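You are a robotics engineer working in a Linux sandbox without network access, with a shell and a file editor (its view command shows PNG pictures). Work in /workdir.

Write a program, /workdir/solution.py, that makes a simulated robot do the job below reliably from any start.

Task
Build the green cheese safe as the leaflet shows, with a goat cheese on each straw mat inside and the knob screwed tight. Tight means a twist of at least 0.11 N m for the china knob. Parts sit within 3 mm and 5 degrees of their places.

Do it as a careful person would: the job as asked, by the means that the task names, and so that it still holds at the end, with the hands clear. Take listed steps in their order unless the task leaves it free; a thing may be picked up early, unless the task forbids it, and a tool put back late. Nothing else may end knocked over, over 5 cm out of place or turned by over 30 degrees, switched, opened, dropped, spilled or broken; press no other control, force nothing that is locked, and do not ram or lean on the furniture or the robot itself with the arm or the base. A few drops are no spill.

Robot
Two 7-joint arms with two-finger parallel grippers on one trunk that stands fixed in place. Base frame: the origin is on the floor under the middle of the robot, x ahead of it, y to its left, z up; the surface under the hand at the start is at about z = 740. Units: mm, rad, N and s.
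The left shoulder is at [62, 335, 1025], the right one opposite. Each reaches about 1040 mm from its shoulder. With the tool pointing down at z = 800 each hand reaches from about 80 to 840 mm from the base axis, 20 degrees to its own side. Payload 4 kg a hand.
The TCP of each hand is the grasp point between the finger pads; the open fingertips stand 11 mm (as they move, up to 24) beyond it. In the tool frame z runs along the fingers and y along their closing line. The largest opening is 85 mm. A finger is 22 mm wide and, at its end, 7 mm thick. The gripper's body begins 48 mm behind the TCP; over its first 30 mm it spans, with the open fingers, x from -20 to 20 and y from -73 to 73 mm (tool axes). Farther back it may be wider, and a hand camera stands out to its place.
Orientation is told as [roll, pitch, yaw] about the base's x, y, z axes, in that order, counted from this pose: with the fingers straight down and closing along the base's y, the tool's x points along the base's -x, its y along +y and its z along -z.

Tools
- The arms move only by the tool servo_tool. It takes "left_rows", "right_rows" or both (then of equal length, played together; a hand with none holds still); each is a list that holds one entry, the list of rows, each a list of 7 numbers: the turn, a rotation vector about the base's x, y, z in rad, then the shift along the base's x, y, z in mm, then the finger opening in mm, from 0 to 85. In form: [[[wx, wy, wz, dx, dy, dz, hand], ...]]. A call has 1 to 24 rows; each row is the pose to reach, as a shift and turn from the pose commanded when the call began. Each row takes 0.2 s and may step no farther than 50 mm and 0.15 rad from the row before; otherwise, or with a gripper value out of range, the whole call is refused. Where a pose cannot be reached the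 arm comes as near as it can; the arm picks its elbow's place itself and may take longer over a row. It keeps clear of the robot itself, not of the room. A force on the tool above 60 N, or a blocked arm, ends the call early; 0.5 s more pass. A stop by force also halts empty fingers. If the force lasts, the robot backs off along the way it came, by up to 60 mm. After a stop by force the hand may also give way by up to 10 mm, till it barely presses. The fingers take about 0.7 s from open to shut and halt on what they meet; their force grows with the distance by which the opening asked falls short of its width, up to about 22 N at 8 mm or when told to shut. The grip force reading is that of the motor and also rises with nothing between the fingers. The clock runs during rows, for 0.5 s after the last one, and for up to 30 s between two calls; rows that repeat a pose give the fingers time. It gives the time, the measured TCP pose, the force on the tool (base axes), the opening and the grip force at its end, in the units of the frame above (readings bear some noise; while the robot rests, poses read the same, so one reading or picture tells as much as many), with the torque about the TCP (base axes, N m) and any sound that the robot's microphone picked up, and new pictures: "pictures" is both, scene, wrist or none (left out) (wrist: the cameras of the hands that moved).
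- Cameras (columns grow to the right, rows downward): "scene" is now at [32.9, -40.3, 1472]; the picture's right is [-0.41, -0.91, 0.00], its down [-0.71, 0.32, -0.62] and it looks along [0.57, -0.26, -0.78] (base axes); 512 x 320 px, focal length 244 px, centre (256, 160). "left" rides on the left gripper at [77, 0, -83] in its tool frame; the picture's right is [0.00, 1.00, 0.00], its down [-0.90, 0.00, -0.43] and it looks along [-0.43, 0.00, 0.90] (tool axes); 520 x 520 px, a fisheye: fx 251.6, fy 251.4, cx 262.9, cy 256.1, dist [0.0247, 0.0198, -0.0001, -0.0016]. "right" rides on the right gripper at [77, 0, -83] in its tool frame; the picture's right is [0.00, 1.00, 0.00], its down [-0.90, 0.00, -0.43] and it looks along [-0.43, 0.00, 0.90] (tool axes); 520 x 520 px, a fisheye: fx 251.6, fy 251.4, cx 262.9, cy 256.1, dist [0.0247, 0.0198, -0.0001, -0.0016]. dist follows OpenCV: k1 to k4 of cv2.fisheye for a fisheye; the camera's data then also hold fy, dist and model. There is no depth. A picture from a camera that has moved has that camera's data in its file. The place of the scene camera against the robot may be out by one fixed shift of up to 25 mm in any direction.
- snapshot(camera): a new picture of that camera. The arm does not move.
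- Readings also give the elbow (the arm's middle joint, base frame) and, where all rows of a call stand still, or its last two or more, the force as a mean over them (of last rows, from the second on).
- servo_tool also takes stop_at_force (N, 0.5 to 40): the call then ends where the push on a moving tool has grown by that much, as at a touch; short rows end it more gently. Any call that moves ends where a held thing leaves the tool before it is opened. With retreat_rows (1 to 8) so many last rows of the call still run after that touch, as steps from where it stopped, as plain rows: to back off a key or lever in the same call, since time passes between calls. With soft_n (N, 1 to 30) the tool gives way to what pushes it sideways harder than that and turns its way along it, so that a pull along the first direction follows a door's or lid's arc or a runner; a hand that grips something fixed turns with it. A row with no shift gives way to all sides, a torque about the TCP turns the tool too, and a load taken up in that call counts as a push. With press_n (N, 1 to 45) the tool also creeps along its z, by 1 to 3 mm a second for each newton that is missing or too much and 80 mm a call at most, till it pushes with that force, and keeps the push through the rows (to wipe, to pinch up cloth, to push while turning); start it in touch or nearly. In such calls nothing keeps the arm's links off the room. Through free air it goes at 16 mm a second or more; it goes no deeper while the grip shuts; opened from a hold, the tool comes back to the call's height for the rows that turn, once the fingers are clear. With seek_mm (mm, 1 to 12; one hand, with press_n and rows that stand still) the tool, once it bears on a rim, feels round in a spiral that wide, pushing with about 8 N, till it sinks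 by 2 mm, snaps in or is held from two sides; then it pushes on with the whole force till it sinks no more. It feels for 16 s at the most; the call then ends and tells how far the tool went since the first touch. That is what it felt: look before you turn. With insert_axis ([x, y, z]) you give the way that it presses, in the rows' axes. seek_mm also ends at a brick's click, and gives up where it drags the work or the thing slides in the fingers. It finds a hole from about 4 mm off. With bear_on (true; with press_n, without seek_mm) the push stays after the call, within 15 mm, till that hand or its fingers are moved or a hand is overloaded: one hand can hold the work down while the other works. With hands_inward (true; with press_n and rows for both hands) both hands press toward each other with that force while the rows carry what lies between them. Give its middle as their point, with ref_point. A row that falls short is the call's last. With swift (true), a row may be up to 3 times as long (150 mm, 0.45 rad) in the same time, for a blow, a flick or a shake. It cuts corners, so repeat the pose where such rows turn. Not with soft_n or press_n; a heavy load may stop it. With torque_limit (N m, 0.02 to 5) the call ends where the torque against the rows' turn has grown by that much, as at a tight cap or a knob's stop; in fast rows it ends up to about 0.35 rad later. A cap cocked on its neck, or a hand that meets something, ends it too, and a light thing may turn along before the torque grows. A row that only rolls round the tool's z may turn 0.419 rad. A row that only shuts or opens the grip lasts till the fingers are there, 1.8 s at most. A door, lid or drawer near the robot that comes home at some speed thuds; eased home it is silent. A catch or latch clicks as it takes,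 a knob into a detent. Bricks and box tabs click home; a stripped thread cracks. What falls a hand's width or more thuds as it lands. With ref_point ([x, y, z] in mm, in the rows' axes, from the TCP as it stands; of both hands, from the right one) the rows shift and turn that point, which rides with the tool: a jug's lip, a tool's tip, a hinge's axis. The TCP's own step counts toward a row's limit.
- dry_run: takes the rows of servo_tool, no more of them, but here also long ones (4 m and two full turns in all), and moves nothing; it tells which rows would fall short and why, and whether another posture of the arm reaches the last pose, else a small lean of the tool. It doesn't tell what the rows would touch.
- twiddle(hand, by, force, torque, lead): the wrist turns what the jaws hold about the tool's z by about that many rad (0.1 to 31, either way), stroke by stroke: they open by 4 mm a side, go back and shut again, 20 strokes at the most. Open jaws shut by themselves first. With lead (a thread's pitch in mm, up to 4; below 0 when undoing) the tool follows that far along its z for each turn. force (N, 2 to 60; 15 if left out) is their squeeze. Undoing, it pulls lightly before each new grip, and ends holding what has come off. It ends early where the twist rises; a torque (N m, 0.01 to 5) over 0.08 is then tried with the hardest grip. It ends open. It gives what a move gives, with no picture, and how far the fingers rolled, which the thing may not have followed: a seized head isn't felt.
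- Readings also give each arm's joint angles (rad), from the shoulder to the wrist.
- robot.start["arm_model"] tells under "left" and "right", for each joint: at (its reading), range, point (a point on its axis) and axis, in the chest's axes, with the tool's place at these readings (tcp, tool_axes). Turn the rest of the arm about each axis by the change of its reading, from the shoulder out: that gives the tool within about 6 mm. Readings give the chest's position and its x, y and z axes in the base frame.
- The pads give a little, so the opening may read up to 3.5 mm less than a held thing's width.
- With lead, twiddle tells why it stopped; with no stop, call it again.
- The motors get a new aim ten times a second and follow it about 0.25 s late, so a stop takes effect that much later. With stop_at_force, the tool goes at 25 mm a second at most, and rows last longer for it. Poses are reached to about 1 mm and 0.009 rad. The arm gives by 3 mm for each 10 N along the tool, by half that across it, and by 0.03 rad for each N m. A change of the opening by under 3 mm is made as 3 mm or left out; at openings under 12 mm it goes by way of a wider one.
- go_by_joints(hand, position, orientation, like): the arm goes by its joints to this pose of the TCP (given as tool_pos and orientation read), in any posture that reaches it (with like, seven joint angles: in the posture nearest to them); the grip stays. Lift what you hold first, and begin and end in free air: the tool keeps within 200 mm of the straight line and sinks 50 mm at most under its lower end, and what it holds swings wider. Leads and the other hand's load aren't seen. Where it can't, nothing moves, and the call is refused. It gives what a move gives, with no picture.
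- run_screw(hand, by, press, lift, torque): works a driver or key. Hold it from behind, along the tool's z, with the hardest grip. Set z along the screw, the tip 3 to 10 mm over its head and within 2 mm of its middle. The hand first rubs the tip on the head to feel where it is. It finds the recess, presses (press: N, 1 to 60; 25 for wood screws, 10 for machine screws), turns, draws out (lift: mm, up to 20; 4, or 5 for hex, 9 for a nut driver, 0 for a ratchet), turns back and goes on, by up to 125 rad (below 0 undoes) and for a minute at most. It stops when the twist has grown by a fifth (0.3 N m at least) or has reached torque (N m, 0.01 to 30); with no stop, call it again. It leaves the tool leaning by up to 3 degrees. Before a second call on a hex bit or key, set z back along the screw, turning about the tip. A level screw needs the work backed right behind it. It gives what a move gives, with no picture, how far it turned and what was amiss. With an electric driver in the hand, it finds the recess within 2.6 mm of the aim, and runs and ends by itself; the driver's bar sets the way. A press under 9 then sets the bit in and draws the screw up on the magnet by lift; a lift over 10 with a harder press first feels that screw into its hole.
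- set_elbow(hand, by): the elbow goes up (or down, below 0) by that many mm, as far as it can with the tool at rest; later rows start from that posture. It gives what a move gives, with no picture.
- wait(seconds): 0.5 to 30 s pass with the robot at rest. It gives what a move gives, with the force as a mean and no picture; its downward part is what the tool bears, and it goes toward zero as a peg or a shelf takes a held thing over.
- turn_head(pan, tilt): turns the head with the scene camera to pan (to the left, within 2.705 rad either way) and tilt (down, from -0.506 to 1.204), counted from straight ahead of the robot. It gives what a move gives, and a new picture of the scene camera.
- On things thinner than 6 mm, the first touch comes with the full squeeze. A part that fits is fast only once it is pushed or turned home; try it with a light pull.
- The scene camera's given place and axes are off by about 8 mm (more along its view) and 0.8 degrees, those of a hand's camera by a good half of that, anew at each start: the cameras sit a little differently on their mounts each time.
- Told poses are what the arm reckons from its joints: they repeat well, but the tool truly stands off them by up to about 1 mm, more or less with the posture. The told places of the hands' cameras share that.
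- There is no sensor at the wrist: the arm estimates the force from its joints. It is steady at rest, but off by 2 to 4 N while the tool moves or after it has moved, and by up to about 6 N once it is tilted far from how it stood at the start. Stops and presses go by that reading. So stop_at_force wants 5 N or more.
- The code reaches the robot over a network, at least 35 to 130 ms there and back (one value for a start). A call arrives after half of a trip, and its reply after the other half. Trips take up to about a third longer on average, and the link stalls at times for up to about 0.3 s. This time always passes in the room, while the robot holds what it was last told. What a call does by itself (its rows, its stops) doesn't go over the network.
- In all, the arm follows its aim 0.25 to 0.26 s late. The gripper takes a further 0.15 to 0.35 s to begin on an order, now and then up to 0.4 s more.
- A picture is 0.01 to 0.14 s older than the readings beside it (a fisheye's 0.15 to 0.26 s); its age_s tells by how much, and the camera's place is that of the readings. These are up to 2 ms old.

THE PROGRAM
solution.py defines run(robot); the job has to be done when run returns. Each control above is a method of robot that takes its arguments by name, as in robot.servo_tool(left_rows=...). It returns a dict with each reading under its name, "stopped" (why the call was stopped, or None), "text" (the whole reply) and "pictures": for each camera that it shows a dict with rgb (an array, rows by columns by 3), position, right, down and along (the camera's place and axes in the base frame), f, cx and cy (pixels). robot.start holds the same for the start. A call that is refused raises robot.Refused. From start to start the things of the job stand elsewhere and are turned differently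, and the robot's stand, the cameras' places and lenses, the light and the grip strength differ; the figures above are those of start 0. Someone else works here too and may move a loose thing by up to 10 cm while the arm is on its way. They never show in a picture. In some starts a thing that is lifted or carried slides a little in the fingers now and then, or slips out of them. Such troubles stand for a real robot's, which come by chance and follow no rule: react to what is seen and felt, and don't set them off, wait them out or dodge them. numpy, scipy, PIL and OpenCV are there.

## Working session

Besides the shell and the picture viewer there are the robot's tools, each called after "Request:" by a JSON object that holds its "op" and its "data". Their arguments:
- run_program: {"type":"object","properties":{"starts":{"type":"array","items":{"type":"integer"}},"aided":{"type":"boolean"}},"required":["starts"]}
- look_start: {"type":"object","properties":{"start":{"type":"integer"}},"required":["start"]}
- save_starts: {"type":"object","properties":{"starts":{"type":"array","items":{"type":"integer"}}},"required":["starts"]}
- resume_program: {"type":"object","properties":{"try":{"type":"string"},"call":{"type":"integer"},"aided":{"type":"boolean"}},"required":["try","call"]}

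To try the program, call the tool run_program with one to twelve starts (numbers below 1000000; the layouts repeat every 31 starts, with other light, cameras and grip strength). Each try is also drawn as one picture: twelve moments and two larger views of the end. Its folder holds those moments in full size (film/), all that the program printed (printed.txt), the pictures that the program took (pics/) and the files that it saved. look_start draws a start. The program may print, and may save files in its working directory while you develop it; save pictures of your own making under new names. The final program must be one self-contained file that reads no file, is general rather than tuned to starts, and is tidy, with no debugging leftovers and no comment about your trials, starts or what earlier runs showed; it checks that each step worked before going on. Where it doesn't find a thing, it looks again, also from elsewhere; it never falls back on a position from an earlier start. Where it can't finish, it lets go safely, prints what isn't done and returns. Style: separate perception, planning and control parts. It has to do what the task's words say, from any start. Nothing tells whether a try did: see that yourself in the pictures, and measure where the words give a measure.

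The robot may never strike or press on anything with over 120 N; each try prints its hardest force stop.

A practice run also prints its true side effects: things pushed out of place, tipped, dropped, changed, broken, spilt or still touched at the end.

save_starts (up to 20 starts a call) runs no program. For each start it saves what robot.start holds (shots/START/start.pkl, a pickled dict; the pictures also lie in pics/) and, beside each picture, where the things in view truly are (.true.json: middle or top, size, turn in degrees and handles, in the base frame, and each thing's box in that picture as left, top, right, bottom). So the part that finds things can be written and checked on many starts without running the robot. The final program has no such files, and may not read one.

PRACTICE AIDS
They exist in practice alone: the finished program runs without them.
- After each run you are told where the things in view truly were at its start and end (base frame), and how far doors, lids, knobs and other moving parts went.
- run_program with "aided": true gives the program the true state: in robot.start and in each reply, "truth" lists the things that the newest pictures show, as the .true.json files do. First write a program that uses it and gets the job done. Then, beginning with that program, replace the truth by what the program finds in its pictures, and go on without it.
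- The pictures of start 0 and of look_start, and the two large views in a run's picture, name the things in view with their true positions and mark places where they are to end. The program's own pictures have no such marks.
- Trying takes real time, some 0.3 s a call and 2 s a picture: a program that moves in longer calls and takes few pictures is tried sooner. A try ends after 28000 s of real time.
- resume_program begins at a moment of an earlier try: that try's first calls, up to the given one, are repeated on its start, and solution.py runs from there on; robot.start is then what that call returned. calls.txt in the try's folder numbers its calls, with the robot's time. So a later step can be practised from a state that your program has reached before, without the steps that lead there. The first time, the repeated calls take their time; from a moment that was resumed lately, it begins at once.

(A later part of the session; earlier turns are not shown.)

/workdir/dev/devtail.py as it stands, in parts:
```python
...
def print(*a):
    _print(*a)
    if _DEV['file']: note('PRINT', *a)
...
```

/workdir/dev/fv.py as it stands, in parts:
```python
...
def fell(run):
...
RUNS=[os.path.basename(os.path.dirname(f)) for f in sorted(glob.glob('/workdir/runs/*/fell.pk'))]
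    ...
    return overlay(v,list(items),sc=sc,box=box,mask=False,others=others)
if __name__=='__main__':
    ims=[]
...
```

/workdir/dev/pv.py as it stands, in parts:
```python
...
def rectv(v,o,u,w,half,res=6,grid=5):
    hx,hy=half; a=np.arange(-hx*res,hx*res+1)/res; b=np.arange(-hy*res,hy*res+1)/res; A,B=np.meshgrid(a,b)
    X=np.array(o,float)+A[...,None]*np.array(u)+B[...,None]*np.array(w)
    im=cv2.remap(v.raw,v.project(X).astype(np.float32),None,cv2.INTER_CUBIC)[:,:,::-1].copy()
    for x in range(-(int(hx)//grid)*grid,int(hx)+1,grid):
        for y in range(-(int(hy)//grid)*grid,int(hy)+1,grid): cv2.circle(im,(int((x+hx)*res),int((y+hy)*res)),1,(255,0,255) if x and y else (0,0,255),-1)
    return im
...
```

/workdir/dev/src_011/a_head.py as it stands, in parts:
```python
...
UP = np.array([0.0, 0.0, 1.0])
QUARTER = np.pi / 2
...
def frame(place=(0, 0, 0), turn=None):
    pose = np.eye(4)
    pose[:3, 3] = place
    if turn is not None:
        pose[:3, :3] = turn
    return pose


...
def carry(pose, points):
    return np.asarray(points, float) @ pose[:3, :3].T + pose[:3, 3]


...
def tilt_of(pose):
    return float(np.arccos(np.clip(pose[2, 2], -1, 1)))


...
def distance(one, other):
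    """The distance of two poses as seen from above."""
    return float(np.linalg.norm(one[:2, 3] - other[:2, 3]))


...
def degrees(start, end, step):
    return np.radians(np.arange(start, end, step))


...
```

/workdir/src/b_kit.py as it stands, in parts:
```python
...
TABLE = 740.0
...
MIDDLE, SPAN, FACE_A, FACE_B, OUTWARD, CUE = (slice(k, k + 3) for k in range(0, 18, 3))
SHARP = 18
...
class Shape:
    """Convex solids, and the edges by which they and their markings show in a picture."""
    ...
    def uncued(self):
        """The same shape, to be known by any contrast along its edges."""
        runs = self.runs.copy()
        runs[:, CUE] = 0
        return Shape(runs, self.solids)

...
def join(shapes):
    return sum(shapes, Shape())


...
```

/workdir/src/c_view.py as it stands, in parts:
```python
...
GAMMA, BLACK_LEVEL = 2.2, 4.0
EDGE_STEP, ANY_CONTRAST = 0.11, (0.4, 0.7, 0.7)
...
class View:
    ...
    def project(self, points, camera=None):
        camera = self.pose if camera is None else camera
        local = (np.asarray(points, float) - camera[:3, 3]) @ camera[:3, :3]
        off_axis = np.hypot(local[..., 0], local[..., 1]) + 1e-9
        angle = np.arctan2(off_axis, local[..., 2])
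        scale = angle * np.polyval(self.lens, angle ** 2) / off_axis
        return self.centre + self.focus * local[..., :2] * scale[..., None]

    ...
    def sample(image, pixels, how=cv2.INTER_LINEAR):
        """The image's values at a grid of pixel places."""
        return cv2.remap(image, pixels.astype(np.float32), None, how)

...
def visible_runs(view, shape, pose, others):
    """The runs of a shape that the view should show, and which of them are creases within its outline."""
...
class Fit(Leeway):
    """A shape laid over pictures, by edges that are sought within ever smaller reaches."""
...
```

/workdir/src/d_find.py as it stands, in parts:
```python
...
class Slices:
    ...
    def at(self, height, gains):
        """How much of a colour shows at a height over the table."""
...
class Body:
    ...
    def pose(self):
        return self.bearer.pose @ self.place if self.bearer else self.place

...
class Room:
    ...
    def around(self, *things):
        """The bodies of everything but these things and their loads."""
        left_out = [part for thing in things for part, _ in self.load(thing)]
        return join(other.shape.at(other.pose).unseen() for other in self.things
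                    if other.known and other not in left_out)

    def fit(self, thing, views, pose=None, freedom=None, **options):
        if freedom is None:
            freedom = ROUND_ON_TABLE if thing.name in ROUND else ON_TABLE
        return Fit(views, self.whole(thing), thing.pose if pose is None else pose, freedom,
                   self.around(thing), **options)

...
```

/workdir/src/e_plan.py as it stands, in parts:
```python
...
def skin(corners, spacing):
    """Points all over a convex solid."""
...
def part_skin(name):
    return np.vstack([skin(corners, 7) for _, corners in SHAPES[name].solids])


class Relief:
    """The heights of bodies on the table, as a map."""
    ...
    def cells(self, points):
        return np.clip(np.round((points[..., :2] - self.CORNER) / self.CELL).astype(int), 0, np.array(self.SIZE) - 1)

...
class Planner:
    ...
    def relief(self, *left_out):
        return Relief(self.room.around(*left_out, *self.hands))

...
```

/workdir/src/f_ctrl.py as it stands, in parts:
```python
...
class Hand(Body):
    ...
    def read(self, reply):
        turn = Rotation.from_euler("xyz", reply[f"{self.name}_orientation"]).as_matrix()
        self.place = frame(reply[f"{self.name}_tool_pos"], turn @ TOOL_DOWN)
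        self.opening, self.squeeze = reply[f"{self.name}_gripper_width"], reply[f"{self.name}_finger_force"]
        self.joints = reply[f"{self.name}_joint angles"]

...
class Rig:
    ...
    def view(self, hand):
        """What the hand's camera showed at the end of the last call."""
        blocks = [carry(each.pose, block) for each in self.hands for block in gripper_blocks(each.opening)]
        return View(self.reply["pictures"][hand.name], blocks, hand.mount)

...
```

View /workdir/v/a.png

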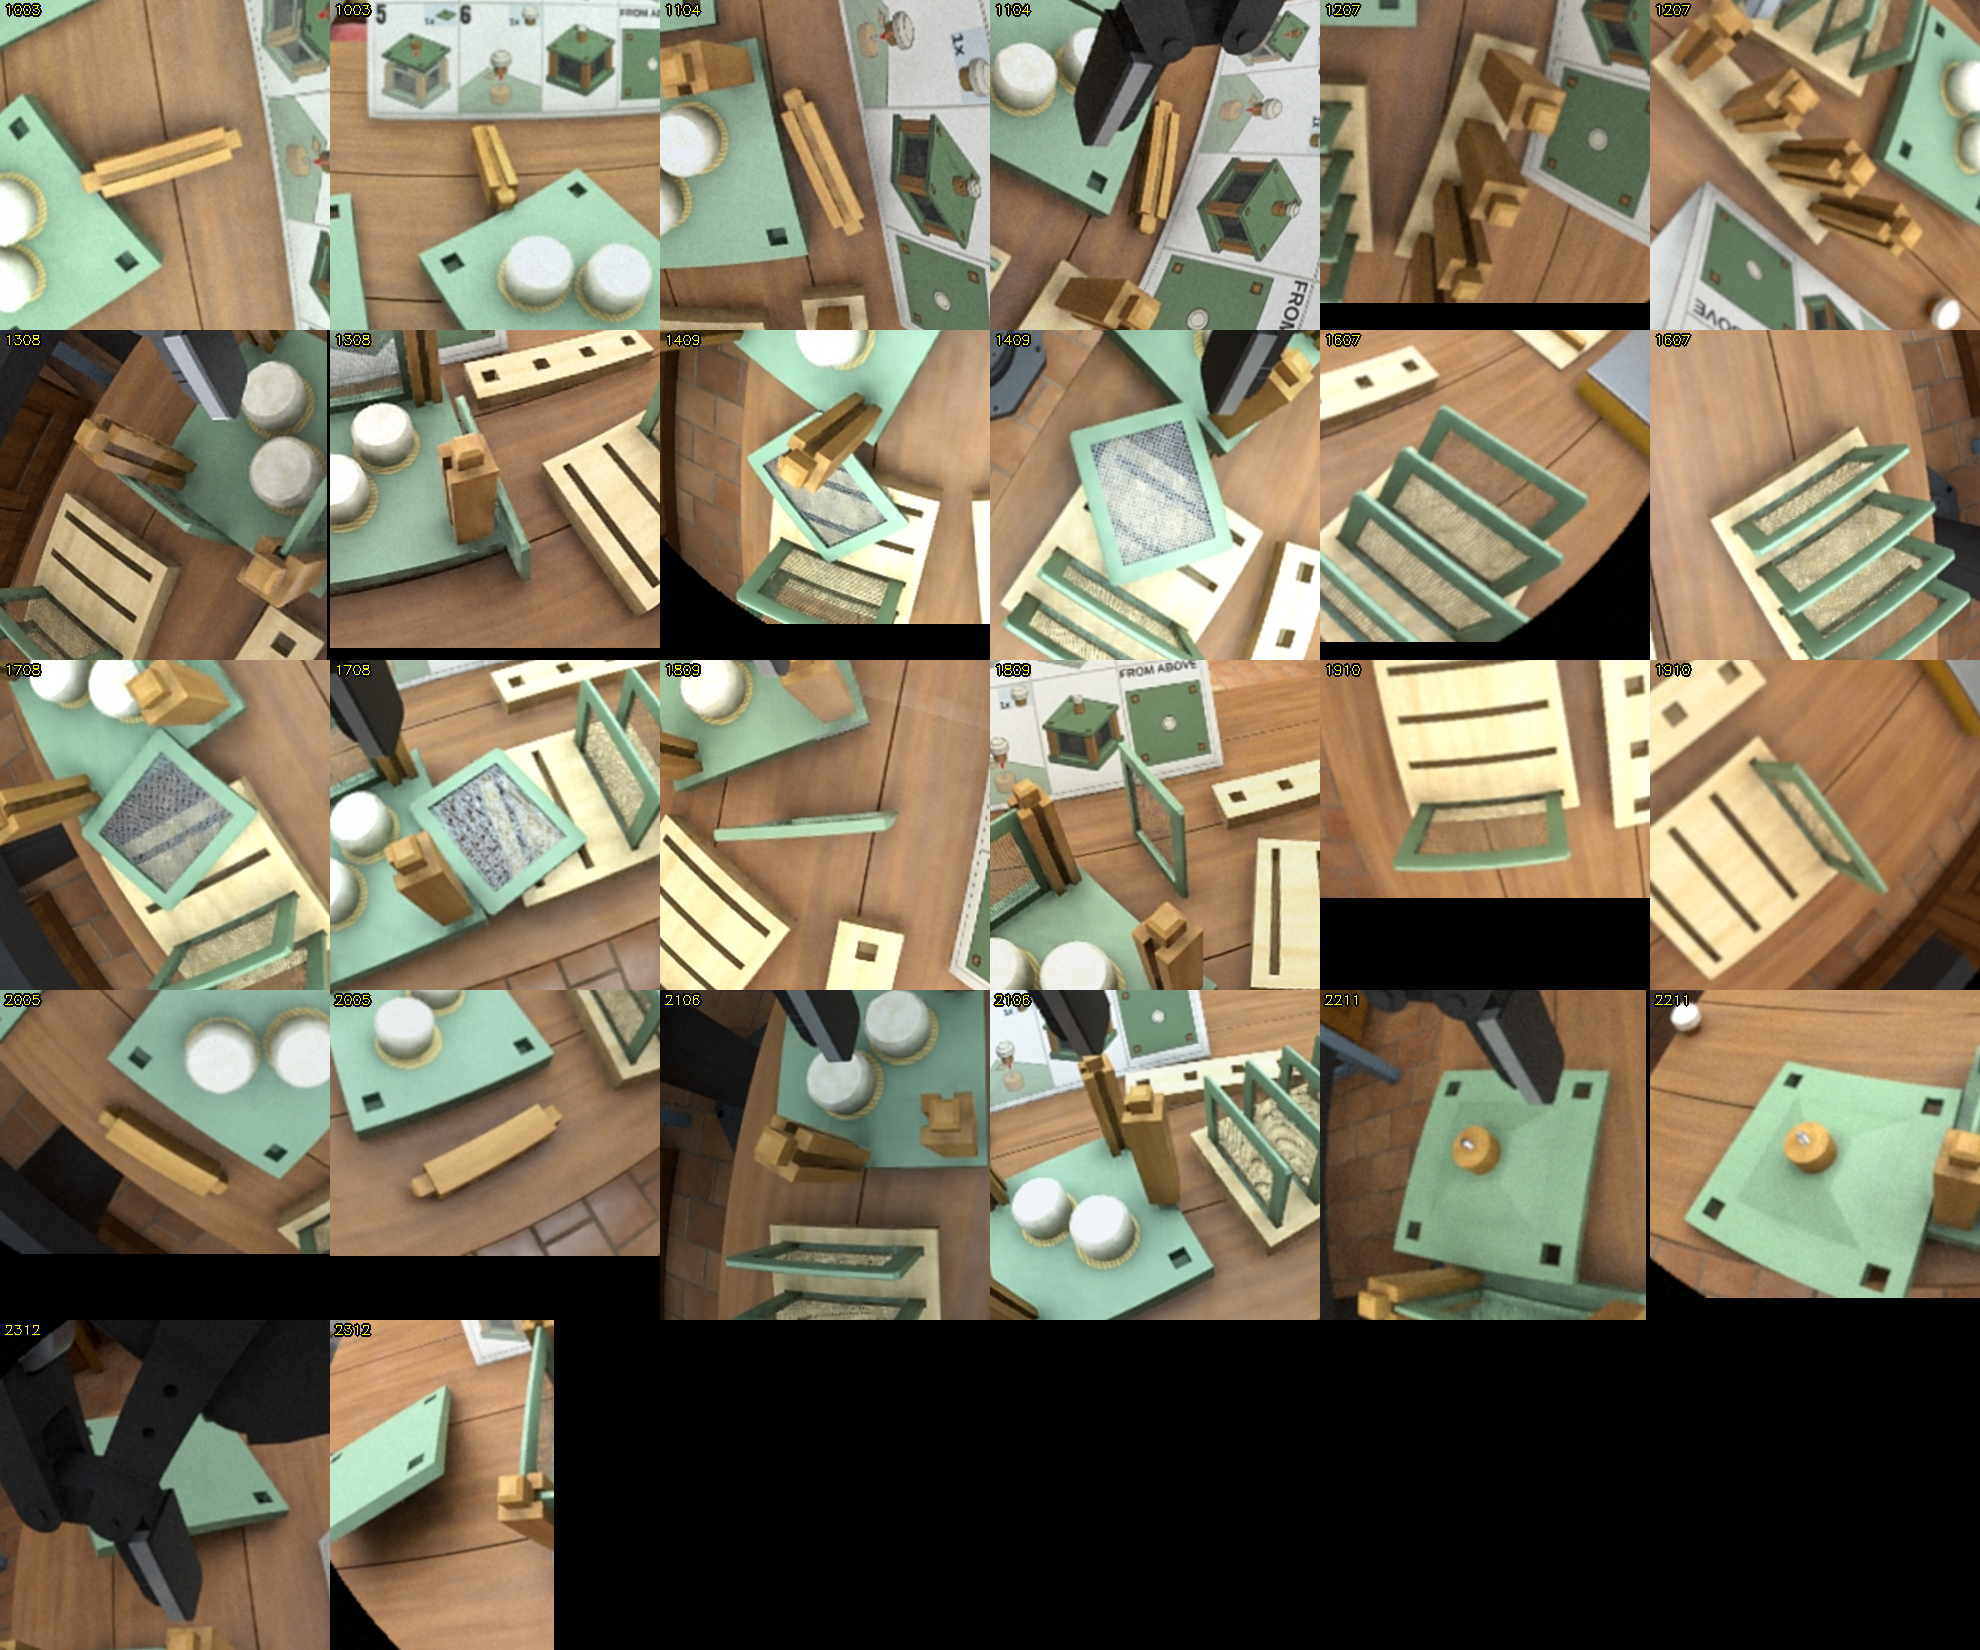

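```bash
cd /workdir/dev && python3 t28.py '01[0-6]*' 2>&1 | grep -v " takes " | cut -c1-220; cat > srch.py <<'EOF'
from fv import *
import time
FIELD_CELL, FIELD_SIZE = 1.25, 800

class EdgeField:
    """A view laid on the table's plane, as a map of edges that known things do not account for."""
    def __init__(self, view, spot, known):
        self.eye = view.pose[:3, 3].astype(np.float32)
        self.corner = (spot[:2] - FIELD_CELL * FIELD_SIZE / 2).astype(np.float32)
        grid = np.stack(np.indices((FIELD_SIZE,) * 2), axis=-1) * FIELD_CELL + self.corner
        pixels = view.project(np.dstack([grid, np.full(grid.shape[:2], TABLE)]))
        planes = view.sample(view.planes, pixels) * np.float32(ANY_CONTRAST) * GAMMA
        dy, dx = (cv2.Sobel(planes, -1, *order) / 4 for order in ((1, 0), (0, 1)))
        field = cv2.GaussianBlur(np.dstack([(dy ** 2 - dx ** 2).sum(axis=2), -2 * (dx * dy).sum(axis=2)]), (0, 0), 0.8)
        power = np.linalg.norm(field, axis=2) + 1e-9
        crest = power / cv2.dilate(power, np.ones((5, 5)))
        new = view.clear.copy()
        runs, _ = visible_runs(view, known, np.eye(4), Shape())
        ends = view.project(runs[:, None, MIDDLE] + runs[:, None, SPAN] * [[-1.5], [1.5]])
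        cv2.polylines(new, ends.round().astype(np.int32), False, 0, 3)
        strength = np.minimum(np.sqrt(power) / EDGE_STEP, 1) * crest * view.sample(new, pixels, cv2.INTER_NEAREST)
        self.sharp = field * (strength / power)[..., None]
        self.maps = {}
    def votes(self, middles, spans, blur):
        if blur not in self.maps:
            self.maps[blur] = (cv2.GaussianBlur(self.sharp, (0, 0), blur) * blur).reshape(-1, 2).view(np.complex64)[:, 0]
        (x, y, z), (u, v, w) = middles - self.eye[:, None, None], spans
        x, y = x / z, y / z
        drop = (np.float32(TABLE) - self.eye[2]) / FIELD_CELL
        i, j = ((slope * drop + start).clip(0, FIELD_SIZE - 1).astype(np.int32) for slope, start in zip((x, y), (self.eye[:2] - self.corner) / FIELD_CELL + 0.5))
        u, v = u - w * x, v - w * y
        edge = self.maps[blur][i * FIELD_SIZE + j]
        return (edge.real * (u * u - v * v) + edge.imag * 2 * u * v) / (np.sqrt(u * u + v * v) + 1e-6)

def scores(fields, runs, turns, places, blur):
    out=[]
    runs = runs.astype(np.float32)
    for k in range(0, len(turns), 1000):
        T, P = turns[k:k+1000].astype(np.float32), places[k:k+1000].astype(np.float32)
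        middles = (T @ runs[:, MIDDLE].T + P[..., None]).transpose(1, 0, 2).copy(); spans = (T @ runs[:, SPAN].T).transpose(1, 0, 2).copy()
        total = 0
        for f in fields:
            eyes = np.einsum("nij,ni->nj", T, f.eye - P)
            a, b = (eyes @ runs[:, face].T > np.sum(runs[:, MIDDLE] * runs[:, face], axis=1) for face in (FACE_A, FACE_B))
            total = total + (f.votes(middles, spans, blur) * ((a ^ b) | a & (runs[:, SHARP] > 0))).sum(axis=1)
        out.append(total)
    return np.concatenate(out)

def rest(relief, points, turns, places):
    P = turns @ points.T + places[..., None]
    c = relief.cells(P.transpose(0, 2, 1))
    return (relief.maps[0][c[..., 0], c[..., 1]] - P[:, 2]).max(axis=1)

def hunt(views, thing, spot, known, N=200000, T=None):
    rng = np.random.default_rng(0)
    fields = [EdgeField(v, spot, known) for v in views]; relief = Relief(known)
    corners = np.vstack([c for _, c in thing.shape.solids]); centre = (corners.min(0) + corners.max(0)) / 2
    shape = thing.shape.at(frame(-centre)); runs = shape.runs[rng.permutation(len(shape.runs))]
    points = part_skin(thing.name) - centre; points = np.vstack([skin(c, 25) for _, c in shape.solids]); points = points[rng.permutation(len(points))[:60]]
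    att = Rotation.from_rotvec(np.array([(0, 0, 0), (1, 0, 0), (0, 1, 0), (2,0,0), (-1,0,0)]) * QUARTER)[rng.integers(5, size=N)]
    turns = (Rotation.from_rotvec(rng.normal(size=(N, 3)) * (1, 1, 0) * rng.choice([0, 0.15, 0.45], size=(N, 1))) * Rotation.from_rotvec(np.outer(rng.uniform(0, 7, N), UP)) * att).as_matrix()
    places = np.r_[spot[:2], 0] + rng.normal(size=(N, 3)) * (1, 1, 0) * rng.choice([50, 110], size=(N, 1))
    places[:, 2] = np.concatenate([rest(relief, points, turns[k:k+5000], places[k:k+5000]) for k in range(0, N, 5000)])
    places[:, 2] -= rng.choice([0, 0, 0, 15], size=N) * (places[:,2] > 0)
    def rep(tag):
        if T: d=np.linalg.norm(places-T['centre'],axis=1); print(' ',tag,len(s),'%.0f'%s.max(),'near rank',(np.flatnonzero(d<8)[:1]).tolist(),end='')
    s = scores(fields, runs[:50], turns, places, 5)
    size = np.linalg.norm(points, axis=1).max()
    for blur, keep, count, rounds in ((5, 3000, 60, 14), (3, 600, 90, 20), (1.5, 100, 150, 25)):
        order = np.argsort(-s); cell = np.round(np.c_[places, (turns @ (size * np.eye(3)))[:, 2].__abs__()][order] / 12)
        order = order[np.sort(np.unique(cell, axis=0, return_index=True)[1])[:keep]]
        turns, places = turns[order], places[order]; s = scores(fields, runs[:count], turns, places, blur); rep(blur)
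        for _ in range(rounds):
            step = rng.normal(size=(len(s), 6)) * blur * rng.uniform(0.2, 1.2, (len(s), 1))
            t2, p2 = Rotation.from_rotvec(step[:, 3:] / size * 1.5).as_matrix() @ turns, places + step[:, :3]
            p2[:, 2] += np.clip(0, rest(relief, points, t2, p2) - 22, rest(relief, points, t2, p2) + 3)
            s2 = scores(fields, runs[:count], t2, p2, blur); b = s2 > s
            turns[b], places[b], s[b] = t2[b], p2[b], s2[b]
    order = np.argsort(-s)[:12]
    return [(frame(places[k], turns[k]) @ frame(-centre), s[k]) for k in order], centre
if __name__=='__main__':
    for run in (sys.argv[1:] or RUNS):
        R,th,over,near,T=fell(run); t=time.time(); s=th.last_seen[:3,3]
        known=join(o.shape.at(o.pose) for o in R.things if o.known); print(run[9:],th.name,end='')
        H,c=hunt(near,th,s,known,T=T); t1=time.time()-t
        F=sorted([(Fit(near,th.shape.uncued(),p,(3,3,3,.05,.05,.05),R.around(),(4,3,2,2),frame(carry(p,c))),sc) for p,sc in H],key=lambda f:-f[0].merit)
        print('  %.0fs %.0fs'%(t1,time.time()-t)); last=None
        for f,sc in F:
            e=carry(f.pose,c)-T['centre']
            if last is None or np.linalg.norm(e-last)>6: print('     sc %.0f merit %.0f q %.2f n %d err'%(sc,f.merit,f.quality,f.count),e.round(1),'tilt %.0f/%d'%(np.degrees(tilt_of(f.pose)),T['tilt']),flush=True); 
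            if last is not None and np.linalg.norm(e-last)>6: break
            last=e if last is None else last
EOF
export OMP_NUM_THREADS=1 OPENBLAS_NUM_THREADS=1; R=$(ls -d ../runs/*/fell.pk | cut -d/ -f3); python3 srch.py $(echo "$R" | head -6) > /tmp/a.txt 2>&1 & python3 srch.py $(echo "$R" | tail -n +7) > /tmp/b.txt 2>&1; wait; cat /tmp/a.txt /tmp/b.txt
```

```text
010_start67 28 take 1 t since take 46.1 from [652.9, 317.9, 767.1] at [832.6, 283.1, 767.0] w 49.5 49.2 stopped in row 3 (left rows 3 []
      [('goat cheese', [421.0, 440.0, 1029.0], 12)]
010_start82 21 take 1 t since take 19.9 from [783.1, 94.1, 768.1] at [857.1, 292.3, 766.6] w 49.2 50.1 stopped in row 3 (left rows 3 []
Traceback (most recent call last):
  File "/workdir/dev/t28.py", line 13, in <module>
    print(run,i,'take',k,'t since take %.1f'%(r['time_s']-t0),'from',p0,'at',r[h+'_tool_pos'],'w',prev[h+'_gripper_width'],r[h+'_gripper_width'],r['stopped'][:22],'rows',len(a[h+'_rows'][0]), [l for l in r['text'].split(
                                              ~~~~~~~~~~~^~~
TypeError: unsupported operand type(s) for -: 'float' and 'NoneType'
/workdir/dev/srch.py:28: RuntimeWarning: divide by zero encountered in divide
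  x, y = x / z, y / z
/workdir/dev/srch.py:33: RuntimeWarning: invalid value encountered in subtract
  return (edge.real * (u * u - v * v) + edge.imag * 2 * u * v) / (np.sqrt(u * u + v * v) + 1e-6)
/workdir/dev/srch.py:33: RuntimeWarning: invalid value encountered in multiply
  return (edge.real * (u * u - v * v) + edge.imag * 2 * u * v) / (np.sqrt(u * u + v * v) + 1e-6)
1003 post  5 3000 52433 near rank [393]  3 600 nan near rank [533]  1.5 100 1232639 near rank []  3s 4s
     sc 238538 merit 20 q 0.38 n 45 err [149.8 151.2 243. ] tilt 168/102
     sc 235826 merit 16 q 0.25 n 38 err [146.8 110.8 262.7] tilt 116/102
1104 post  5 3000 94473 near rank [814]  3 600 1281140 near rank []  1.5 100 627615 near rank []  3s 4s
     sc 188340 merit 25 q 0.29 n 76 err [122.3 -86.4 249.5] tilt 39/90
     sc 361232 merit 21 q 0.40 n 53 err [  93.8 -113.7  277.7] tilt 79/90
1207 post  5 3000 6130 near rank [6]  3 600 5248 near rank [44]  1.5 100 4093 near rank [12]  3s 3s
     sc 301 merit 192 q 0.79 n 157 err [ 0.9 -0.2 -0.7] tilt 180/0
     sc 262 merit 79 q 0.39 n 201 err [ 124.5 -155.5  -58.2] tilt 90/0
1308 panel  5 3000 82469 near rank [65]  3 600 3277 near rank [120]  1.5 100 2622 near rank [43]  3s 4s
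     sc 166731 merit 59 q 0.41 n 119 err [235.7 -87.8 249.7] tilt 177/6
     sc 847 merit 44 q 0.33 n 104 err [249.7 -31.  241.9] tilt 20/6
1409 panel  5 3000 8108 near rank [21]  3 600 48721 near rank [99]  1.5 100 409433 near rank []  3s 4s
     sc 42781 merit 45 q 0.25 n 133 err [270.1  59.8 247.9] tilt 18/92
     sc 39533 merit 35 q 0.36 n 92 err [299.3  45.1 270.9] tilt 92/92
1607 panel  5 3000 11186 near rank [57]  3 600 170164 near rank [301]  1.5 100 85418 near rank []  3s 4s
     sc 140008 merit 55 q 0.23 n 205 err [263.8  76.5 204.1] tilt 171/2
     sc 75262 merit 49 q 0.20 n 209 err [261.8  46.8 212.6] tilt 91/2
/workdir/dev/srch.py:28: RuntimeWarning: divide by zero encountered in divide
  x, y = x / z, y / z
/workdir/dev/srch.py:33: RuntimeWarning: invalid value encountered in subtract
  return (edge.real * (u * u - v * v) + edge.imag * 2 * u * v) / (np.sqrt(u * u + v * v) + 1e-6)
/workdir/dev/srch.py:33: RuntimeWarning: invalid value encountered in multiply
  return (edge.real * (u * u - v * v) + edge.imag * 2 * u * v) / (np.sqrt(u * u + v * v) + 1e-6)
1708 panel  5 3000 14069 near rank [184]  3 600 1244612 near rank []  1.5 100 345674 near rank []  3s 4s
     sc 104366 merit 23 q 0.36 n 51 err [ 256.6 -161.3  236.6] tilt 170/88
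     sc 345674 merit 12 q 0.22 n 41 err [247.2 -72.9 239.1] tilt 164/88
1809 panel  5 3000 540761 near rank [398]  3 600 224099 near rank []  1.5 100 141683 near rank []  3s 4s
     sc 81252 merit 57 q 0.34 n 125 err [ 200.9 -128.   215.9] tilt 90/90
     sc 88635 merit 44 q 0.25 n 127 err [165.7 -74.4 222.7] tilt 101/90
1910 panel  5 3000 1037 near rank [35]  3 600 29609 near rank [24]  1.5 100 13215 near rank [36]  3s 4s
     sc 1933 merit 64 q 0.23 n 226 err [212.8 102.4 187.3] tilt 78/0
     sc 2738 merit 50 q 0.18 n 190 err [221.5 103.5 195.7] tilt 140/0
2005 post  5 3000 52466 near rank [137]  3 600 625200 near rank [220]  1.5 100 571919 near rank []  3s 3s
     sc 125148 merit 14 q 0.27 n 33 err [384.6 168.4 254.3] tilt 153/90
     sc 365495 merit 10 q 0.50 n 23 err [371.7  53.3 270.7] tilt 63/90
2106 post  5 3000 470 near rank [10]  3 600 348 near rank [43]  1.5 100 286 near rank [15]  3s 4s
     sc 306 merit 217 q 0.79 n 227 err [ 0.6 -0.8 -0.8] tilt 180/0
     sc 274 merit 100 q 0.32 n 271 err [147.1  91.5 -78.6] tilt 85/0
2211 roof  5 3000 239165 near rank [1573]  3 600 538477 near rank []  1.5 100 57691 near rank []  3s 4s
     sc 47066 merit 87 q 0.23 n 374 err [  37.  -154.7  164.3] tilt 80/9
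     sc 19221 merit 77 q 0.19 n 341 err [ 120.2 -139.2  176. ] tilt 81/9
2312 roof  5 3000 3100565 near rank []  3 600 2412880 near rank []  1.5 100 947356 near rank []  3s 4s
     sc 366831 merit 57 q 0.18 n 286 err [ 123.2 -308.8  213.6] tilt 87/152
     sc 222181 merit 56 q 0.24 n 212 err [ 197.7 -365.8  210.7] tilt 90/152
```

```bash
cd /workdir/dev && python3 - <<'EOF'
s=open('srch.py').read()
s=s.replace("x, y = x / z, y / z","z = np.minimum(z, -60); x, y = x / z, y / z")
s=s.replace("/ (np.sqrt(u * u + v * v) + 1e-6)","/ np.maximum(u * u + v * v, 4)")
s=s.replace("    def rep(tag):","    ok=places[:,2]<TABLE+170; turns,places=turns[ok],places[ok]\n    def rep(tag):")
s=s.replace("b = s2 > s","b = (s2 > s)&(p2[:,2]<TABLE+170)")
open('srch.py','w').write(s)
EOF
cat > both.sh <<'EOF'
export OMP_NUM_THREADS=1 OPENBLAS_NUM_THREADS=1; R=$(ls -d /workdir/runs/${2:-*}/fell.pk | cut -d/ -f4); N=$(echo "$R" | wc -l); H=$((N/2))
python3 $1 $(echo "$R" | head -$H) > /tmp/a.txt 2>&1 & python3 $1 $(echo "$R" | tail -n +$((H+1))) > /tmp/b.txt 2>&1; wait; cat /tmp/a.txt /tmp/b.txt
EOF
bash both.sh srch.py;  for r in '011*' '012*' '013*' '014*' '015*' '016*'; do python3 t28.py "$r" 2>&1 | grep -v " takes " | cut -c1-200; done
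```

```text
1003 post  5 3000 179 near rank [82]  3 600 220 near rank [0]  1.5 100 245 near rank [0]  3s 4s
     sc 258 merit 309 q 0.77 n 305 err [ 1.   2.  -0.8] tilt 78/102
1104 post  5 3000 185 near rank [0]  3 600 158 near rank [0]  1.5 100 170 near rank [0]  3s 4s
     sc 167 merit 282 q 0.78 n 278 err [ 0.6 -0.6  0.3] tilt 90/90
     sc 151 merit 213 q 0.54 n 291 err [  4.  -14.7   0.4] tilt 90/90
1207 post  5 3000 101 near rank [1]  3 600 122 near rank [20]  1.5 100 124 near rank [1]  2s 3s
     sc 128 merit 265 q 0.82 n 244 err [ 0.9 -0.3  0. ] tilt 0/0
     sc 104 merit 74 q 0.35 n 213 err [ 124.4 -157.1  -57.9] tilt 87/0
1308 panel  5 3000 140 near rank [7]  3 600 142 near rank [3]  1.5 100 156 near rank [21]  3s 4s
     sc 146 merit 482 q 0.79 n 448 err [ 0.2 -0.3  0.1] tilt 7/6
     sc 147 merit 261 q 0.30 n 514 err [ 90.3 246.1 -11.9] tilt 27/6
1409 panel  5 3000 172 near rank [0]  3 600 218 near rank [0]  1.5 100 231 near rank [0]  3s 4s
     sc 201 merit 639 q 0.79 n 589 err [-0.2  0.1 -0.3] tilt 88/92
     sc 192 merit 461 q 0.59 n 588 err [-9.2  8.8  0.3] tilt 93/92
1607 panel  5 3000 231 near rank [0]  3 600 259 near rank [0]  1.5 100 246 near rank [0]  3s 4s
     sc 244 merit 440 q 0.75 n 416 err [ 0.3 -0.6  1.5] tilt 2/2
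     sc 219 merit 312 q 0.42 n 482 err [2.9 0.8 7.8] tilt 10/2
1708 panel  5 3000 181 near rank [0]  3 600 209 near rank [0]  1.5 100 274 near rank [0]  3s 4s
     sc 263 merit 666 q 0.76 n 634 err [ 0.2 -1.2  0.6] tilt 94/88
1809 panel  5 3000 219 near rank [18]  3 600 213 near rank [2]  1.5 100 236 near rank [2]  3s 4s
     sc 259 merit 715 q 0.84 n 645 err [-0.4 -0.  -0.6] tilt 90/90
     sc 200 merit 430 q 0.51 n 652 err [10.1  2.1 -9.9] tilt 2/90
1910 panel  5 3000 254 near rank [26]  3 600 252 near rank [0]  1.5 100 262 near rank [0]  3s 4s
     sc 263 merit 512 q 0.87 n 433 err [1.  0.3 0. ] tilt 0/0
     sc 250 merit 453 q 0.61 n 544 err [1.5 3.  7.8] tilt 5/0
2005 post  5 3000 160 near rank [9]  3 600 216 near rank [0]  1.5 100 221 near rank [0]  3s 3s
     sc 223 merit 320 q 0.86 n 303 err [ 1.   0.1 -1.4] tilt 90/90
2106 post  5 3000 127 near rank [1]  3 600 124 near rank [5]  1.5 100 113 near rank [3]  3s 3s
     sc 125 merit 256 q 0.79 n 277 err [ 0.5 -0.8 -0.4] tilt 0/0
     sc 104 merit 116 q 0.44 n 246 err [148.3 141.2 -84. ] tilt 88/0
2211 roof  5 3000 143 near rank [2]  3 600 197 near rank [0]  1.5 100 278 near rank [0]  3s 4s
     sc 345 merit 883 q 0.92 n 884 err [ 1.6 -1.4 -0.9] tilt 9/9
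2312 roof  5 3000 79 near rank []  3 600 101 near rank [369]  1.5 100 147 near rank []  3s 4s
     sc 194 merit 561 q 0.79 n 517 err [21.3  7.8 39.5] tilt 28/152
     sc 85 merit 173 q 0.38 n 361 err [ -0.3   8.6 -16.7] tilt 161/152
Traceback (most recent call last):
  File "/workdir/dev/t28.py", line 13, in <module>
    print(run,i,'take',k,'t since take %.1f'%(r['time_s']-t0),'from',p0,'at',r[h+'_tool_pos'],'w',prev[h+'_gripper_width'],r[h+'_gripper_width'],r['stopped'][:22],'rows',len(a[h+'_rows'][0]), [l for l
                                              ~~~~~~~~~~~^~~
TypeError: unsupported operand type(s) for -: 'float' and 'NoneType'
013_start95 21 take 1 t since take 24.1 from [766.3, 166.8, 767.4] at [875.9, 240.6, 767.6] w 60.8 49.8 stopped in row 6 (left rows 6 []
014_start64 23 take 2 t since take 2.8 from [876.9, 238.4, 767.8] at [818.9, 167.7, 800.0] w 49.7 48.0 stopped in row 5 (left rows 21 []
014_start64 148 take 10 t since take 3.0 from [604.6, -322.0, 831.8] at [617.3, -251.5, 953.2] w 6.0 0.0 stopped in row 6 (righ rows 10 []
      [('gauze panel', [657.0, -247.0, 769.0], 90)]
014_start82 24 take 1 t since take 25.7 from [784.1, 95.6, 766.9] at [857.3, 292.7, 767.3] w 60.0 54.3 stopped in row 6 (left rows 6 []
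014_start95 21 take 1 t since take 22.3 from [766.8, 167.0, 767.2] at [875.2, 240.8, 767.9] w 60.8 49.8 stopped in row 6 (left rows 6 []
014_start95 232 take 10 t since take 4.9 from [596.4, -362.9, 831.4] at [547.1, -124.0, 983.2] w 6.1 0.0 stopped in row 14 (rig rows 14 []
      [('grooved post', [563.0, -194.0, 819.0], 4), ('gauze panel', [545.0, -128.0, 889.0], 43)]
015_start103 35 take 3 t since take 1.8 from [626.3, -15.1, 795.1] at [626.1, -14.9, 817.2] w 49.6 48.0 stopped in row 4 (left rows 4 []
015_start103 208 take 13 t since take 4.1 from [592.6, -288.4, 831.6] at [523.1, -84.3, 989.5] w 6.0 0.0 stopped in row 12 (rig rows 14 ['heard: thud']
      [('gauze panel', [544.0, -96.0, 781.0], 35)]
```

```bash
cd /workdir/dev && cat > t30.py <<'EOF'
from fv import *
R,th,over,near,T=fell('018_start1910'); ims=[]
for t,z,h in ((R.rack,24,(90,80)),(R.holder,20,(115,35))):
    f=R.fit(t,near,freedom=(5,5,0,0,0,.05)); p=f.pose; print(t.name,f.quality,f.change)
    vs=sorted(near,key=lambda v:distance(v.pose,p))
    for v in vs[:1]:
        im=rectv(v,carry(p,(0,0,z)),p[:3,1],p[:3,0],h,5,10); ims.append(im)
        def prof(a,b,n=200):
            P=carry(p,np.linspace(a,b,n)); L=np.exp(v.sample(v.planes,v.project(P)[None])[0,:,0]); m=(L.min()+np.median(L[[0,5,-5,-1]]))/2; k=np.flatnonzero(L<m); s=np.linspace(a,b,n); return s[k[0]].round(1)[:2],s[k[-1]].round(1)[:2]
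        if t is R.rack:
            for y in (-63,-21,21,63): print(y,prof((0,y-12,z),(0,y+12,z)),prof((-68,y,z),(68,y,z),600))
        else:
            for y in (-87,-29,29,87): print(y,prof((0,y-16,z),(0,y+16,z)),prof((-16,y,z),(16,y,z)))
H=max(i.shape[0] for i in ims); cv2.imwrite('/workdir/v/a.png',np.hstack([np.pad(i,((0,H-i.shape[0]),(0,0),(0,0))) for i in ims])[::2,::2])
EOF
python3 t30.py
```

```text
rack 0.657367780104419 [-0.32 -0.38 -0.  ]
-63 (array([  0. , -65.4]), array([  0., -51.])) (array([-67.1, -63. ]), array([ 59.6, -63. ]))
-21 (array([  0. , -24.4]), array([  0. , -17.8])) (array([-60.5, -21. ]), array([ 60.3, -21. ]))
21 (array([ 0. , 17.3]), array([ 0. , 23.8])) (array([-60.5,  21. ]), array([60.3, 21. ]))
63 (array([ 0. , 59.2]), array([ 0. , 65.8])) (array([-60.3,  63. ]), array([60.3, 63. ]))
holder 0.6209094961465375 [ 0.37 -0.08 -0.  ]
-87 (array([  0. , -94.3]), array([  0. , -79.8])) (array([ -7.8, -87. ]), array([  7.3, -87. ]))
-29 (array([  0. , -36.8]), array([  0., -21.])) (array([ -7.8, -29. ]), array([  7.5, -29. ]))
29 (array([ 0. , 21.2]), array([ 0., 37.])) (array([-8., 29.]), array([ 7.8, 29. ]))
87 (array([ 0. , 79.7]), array([ 0. , 94.6])) (array([-8.1, 87. ]), array([ 7.5, 87. ]))
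```

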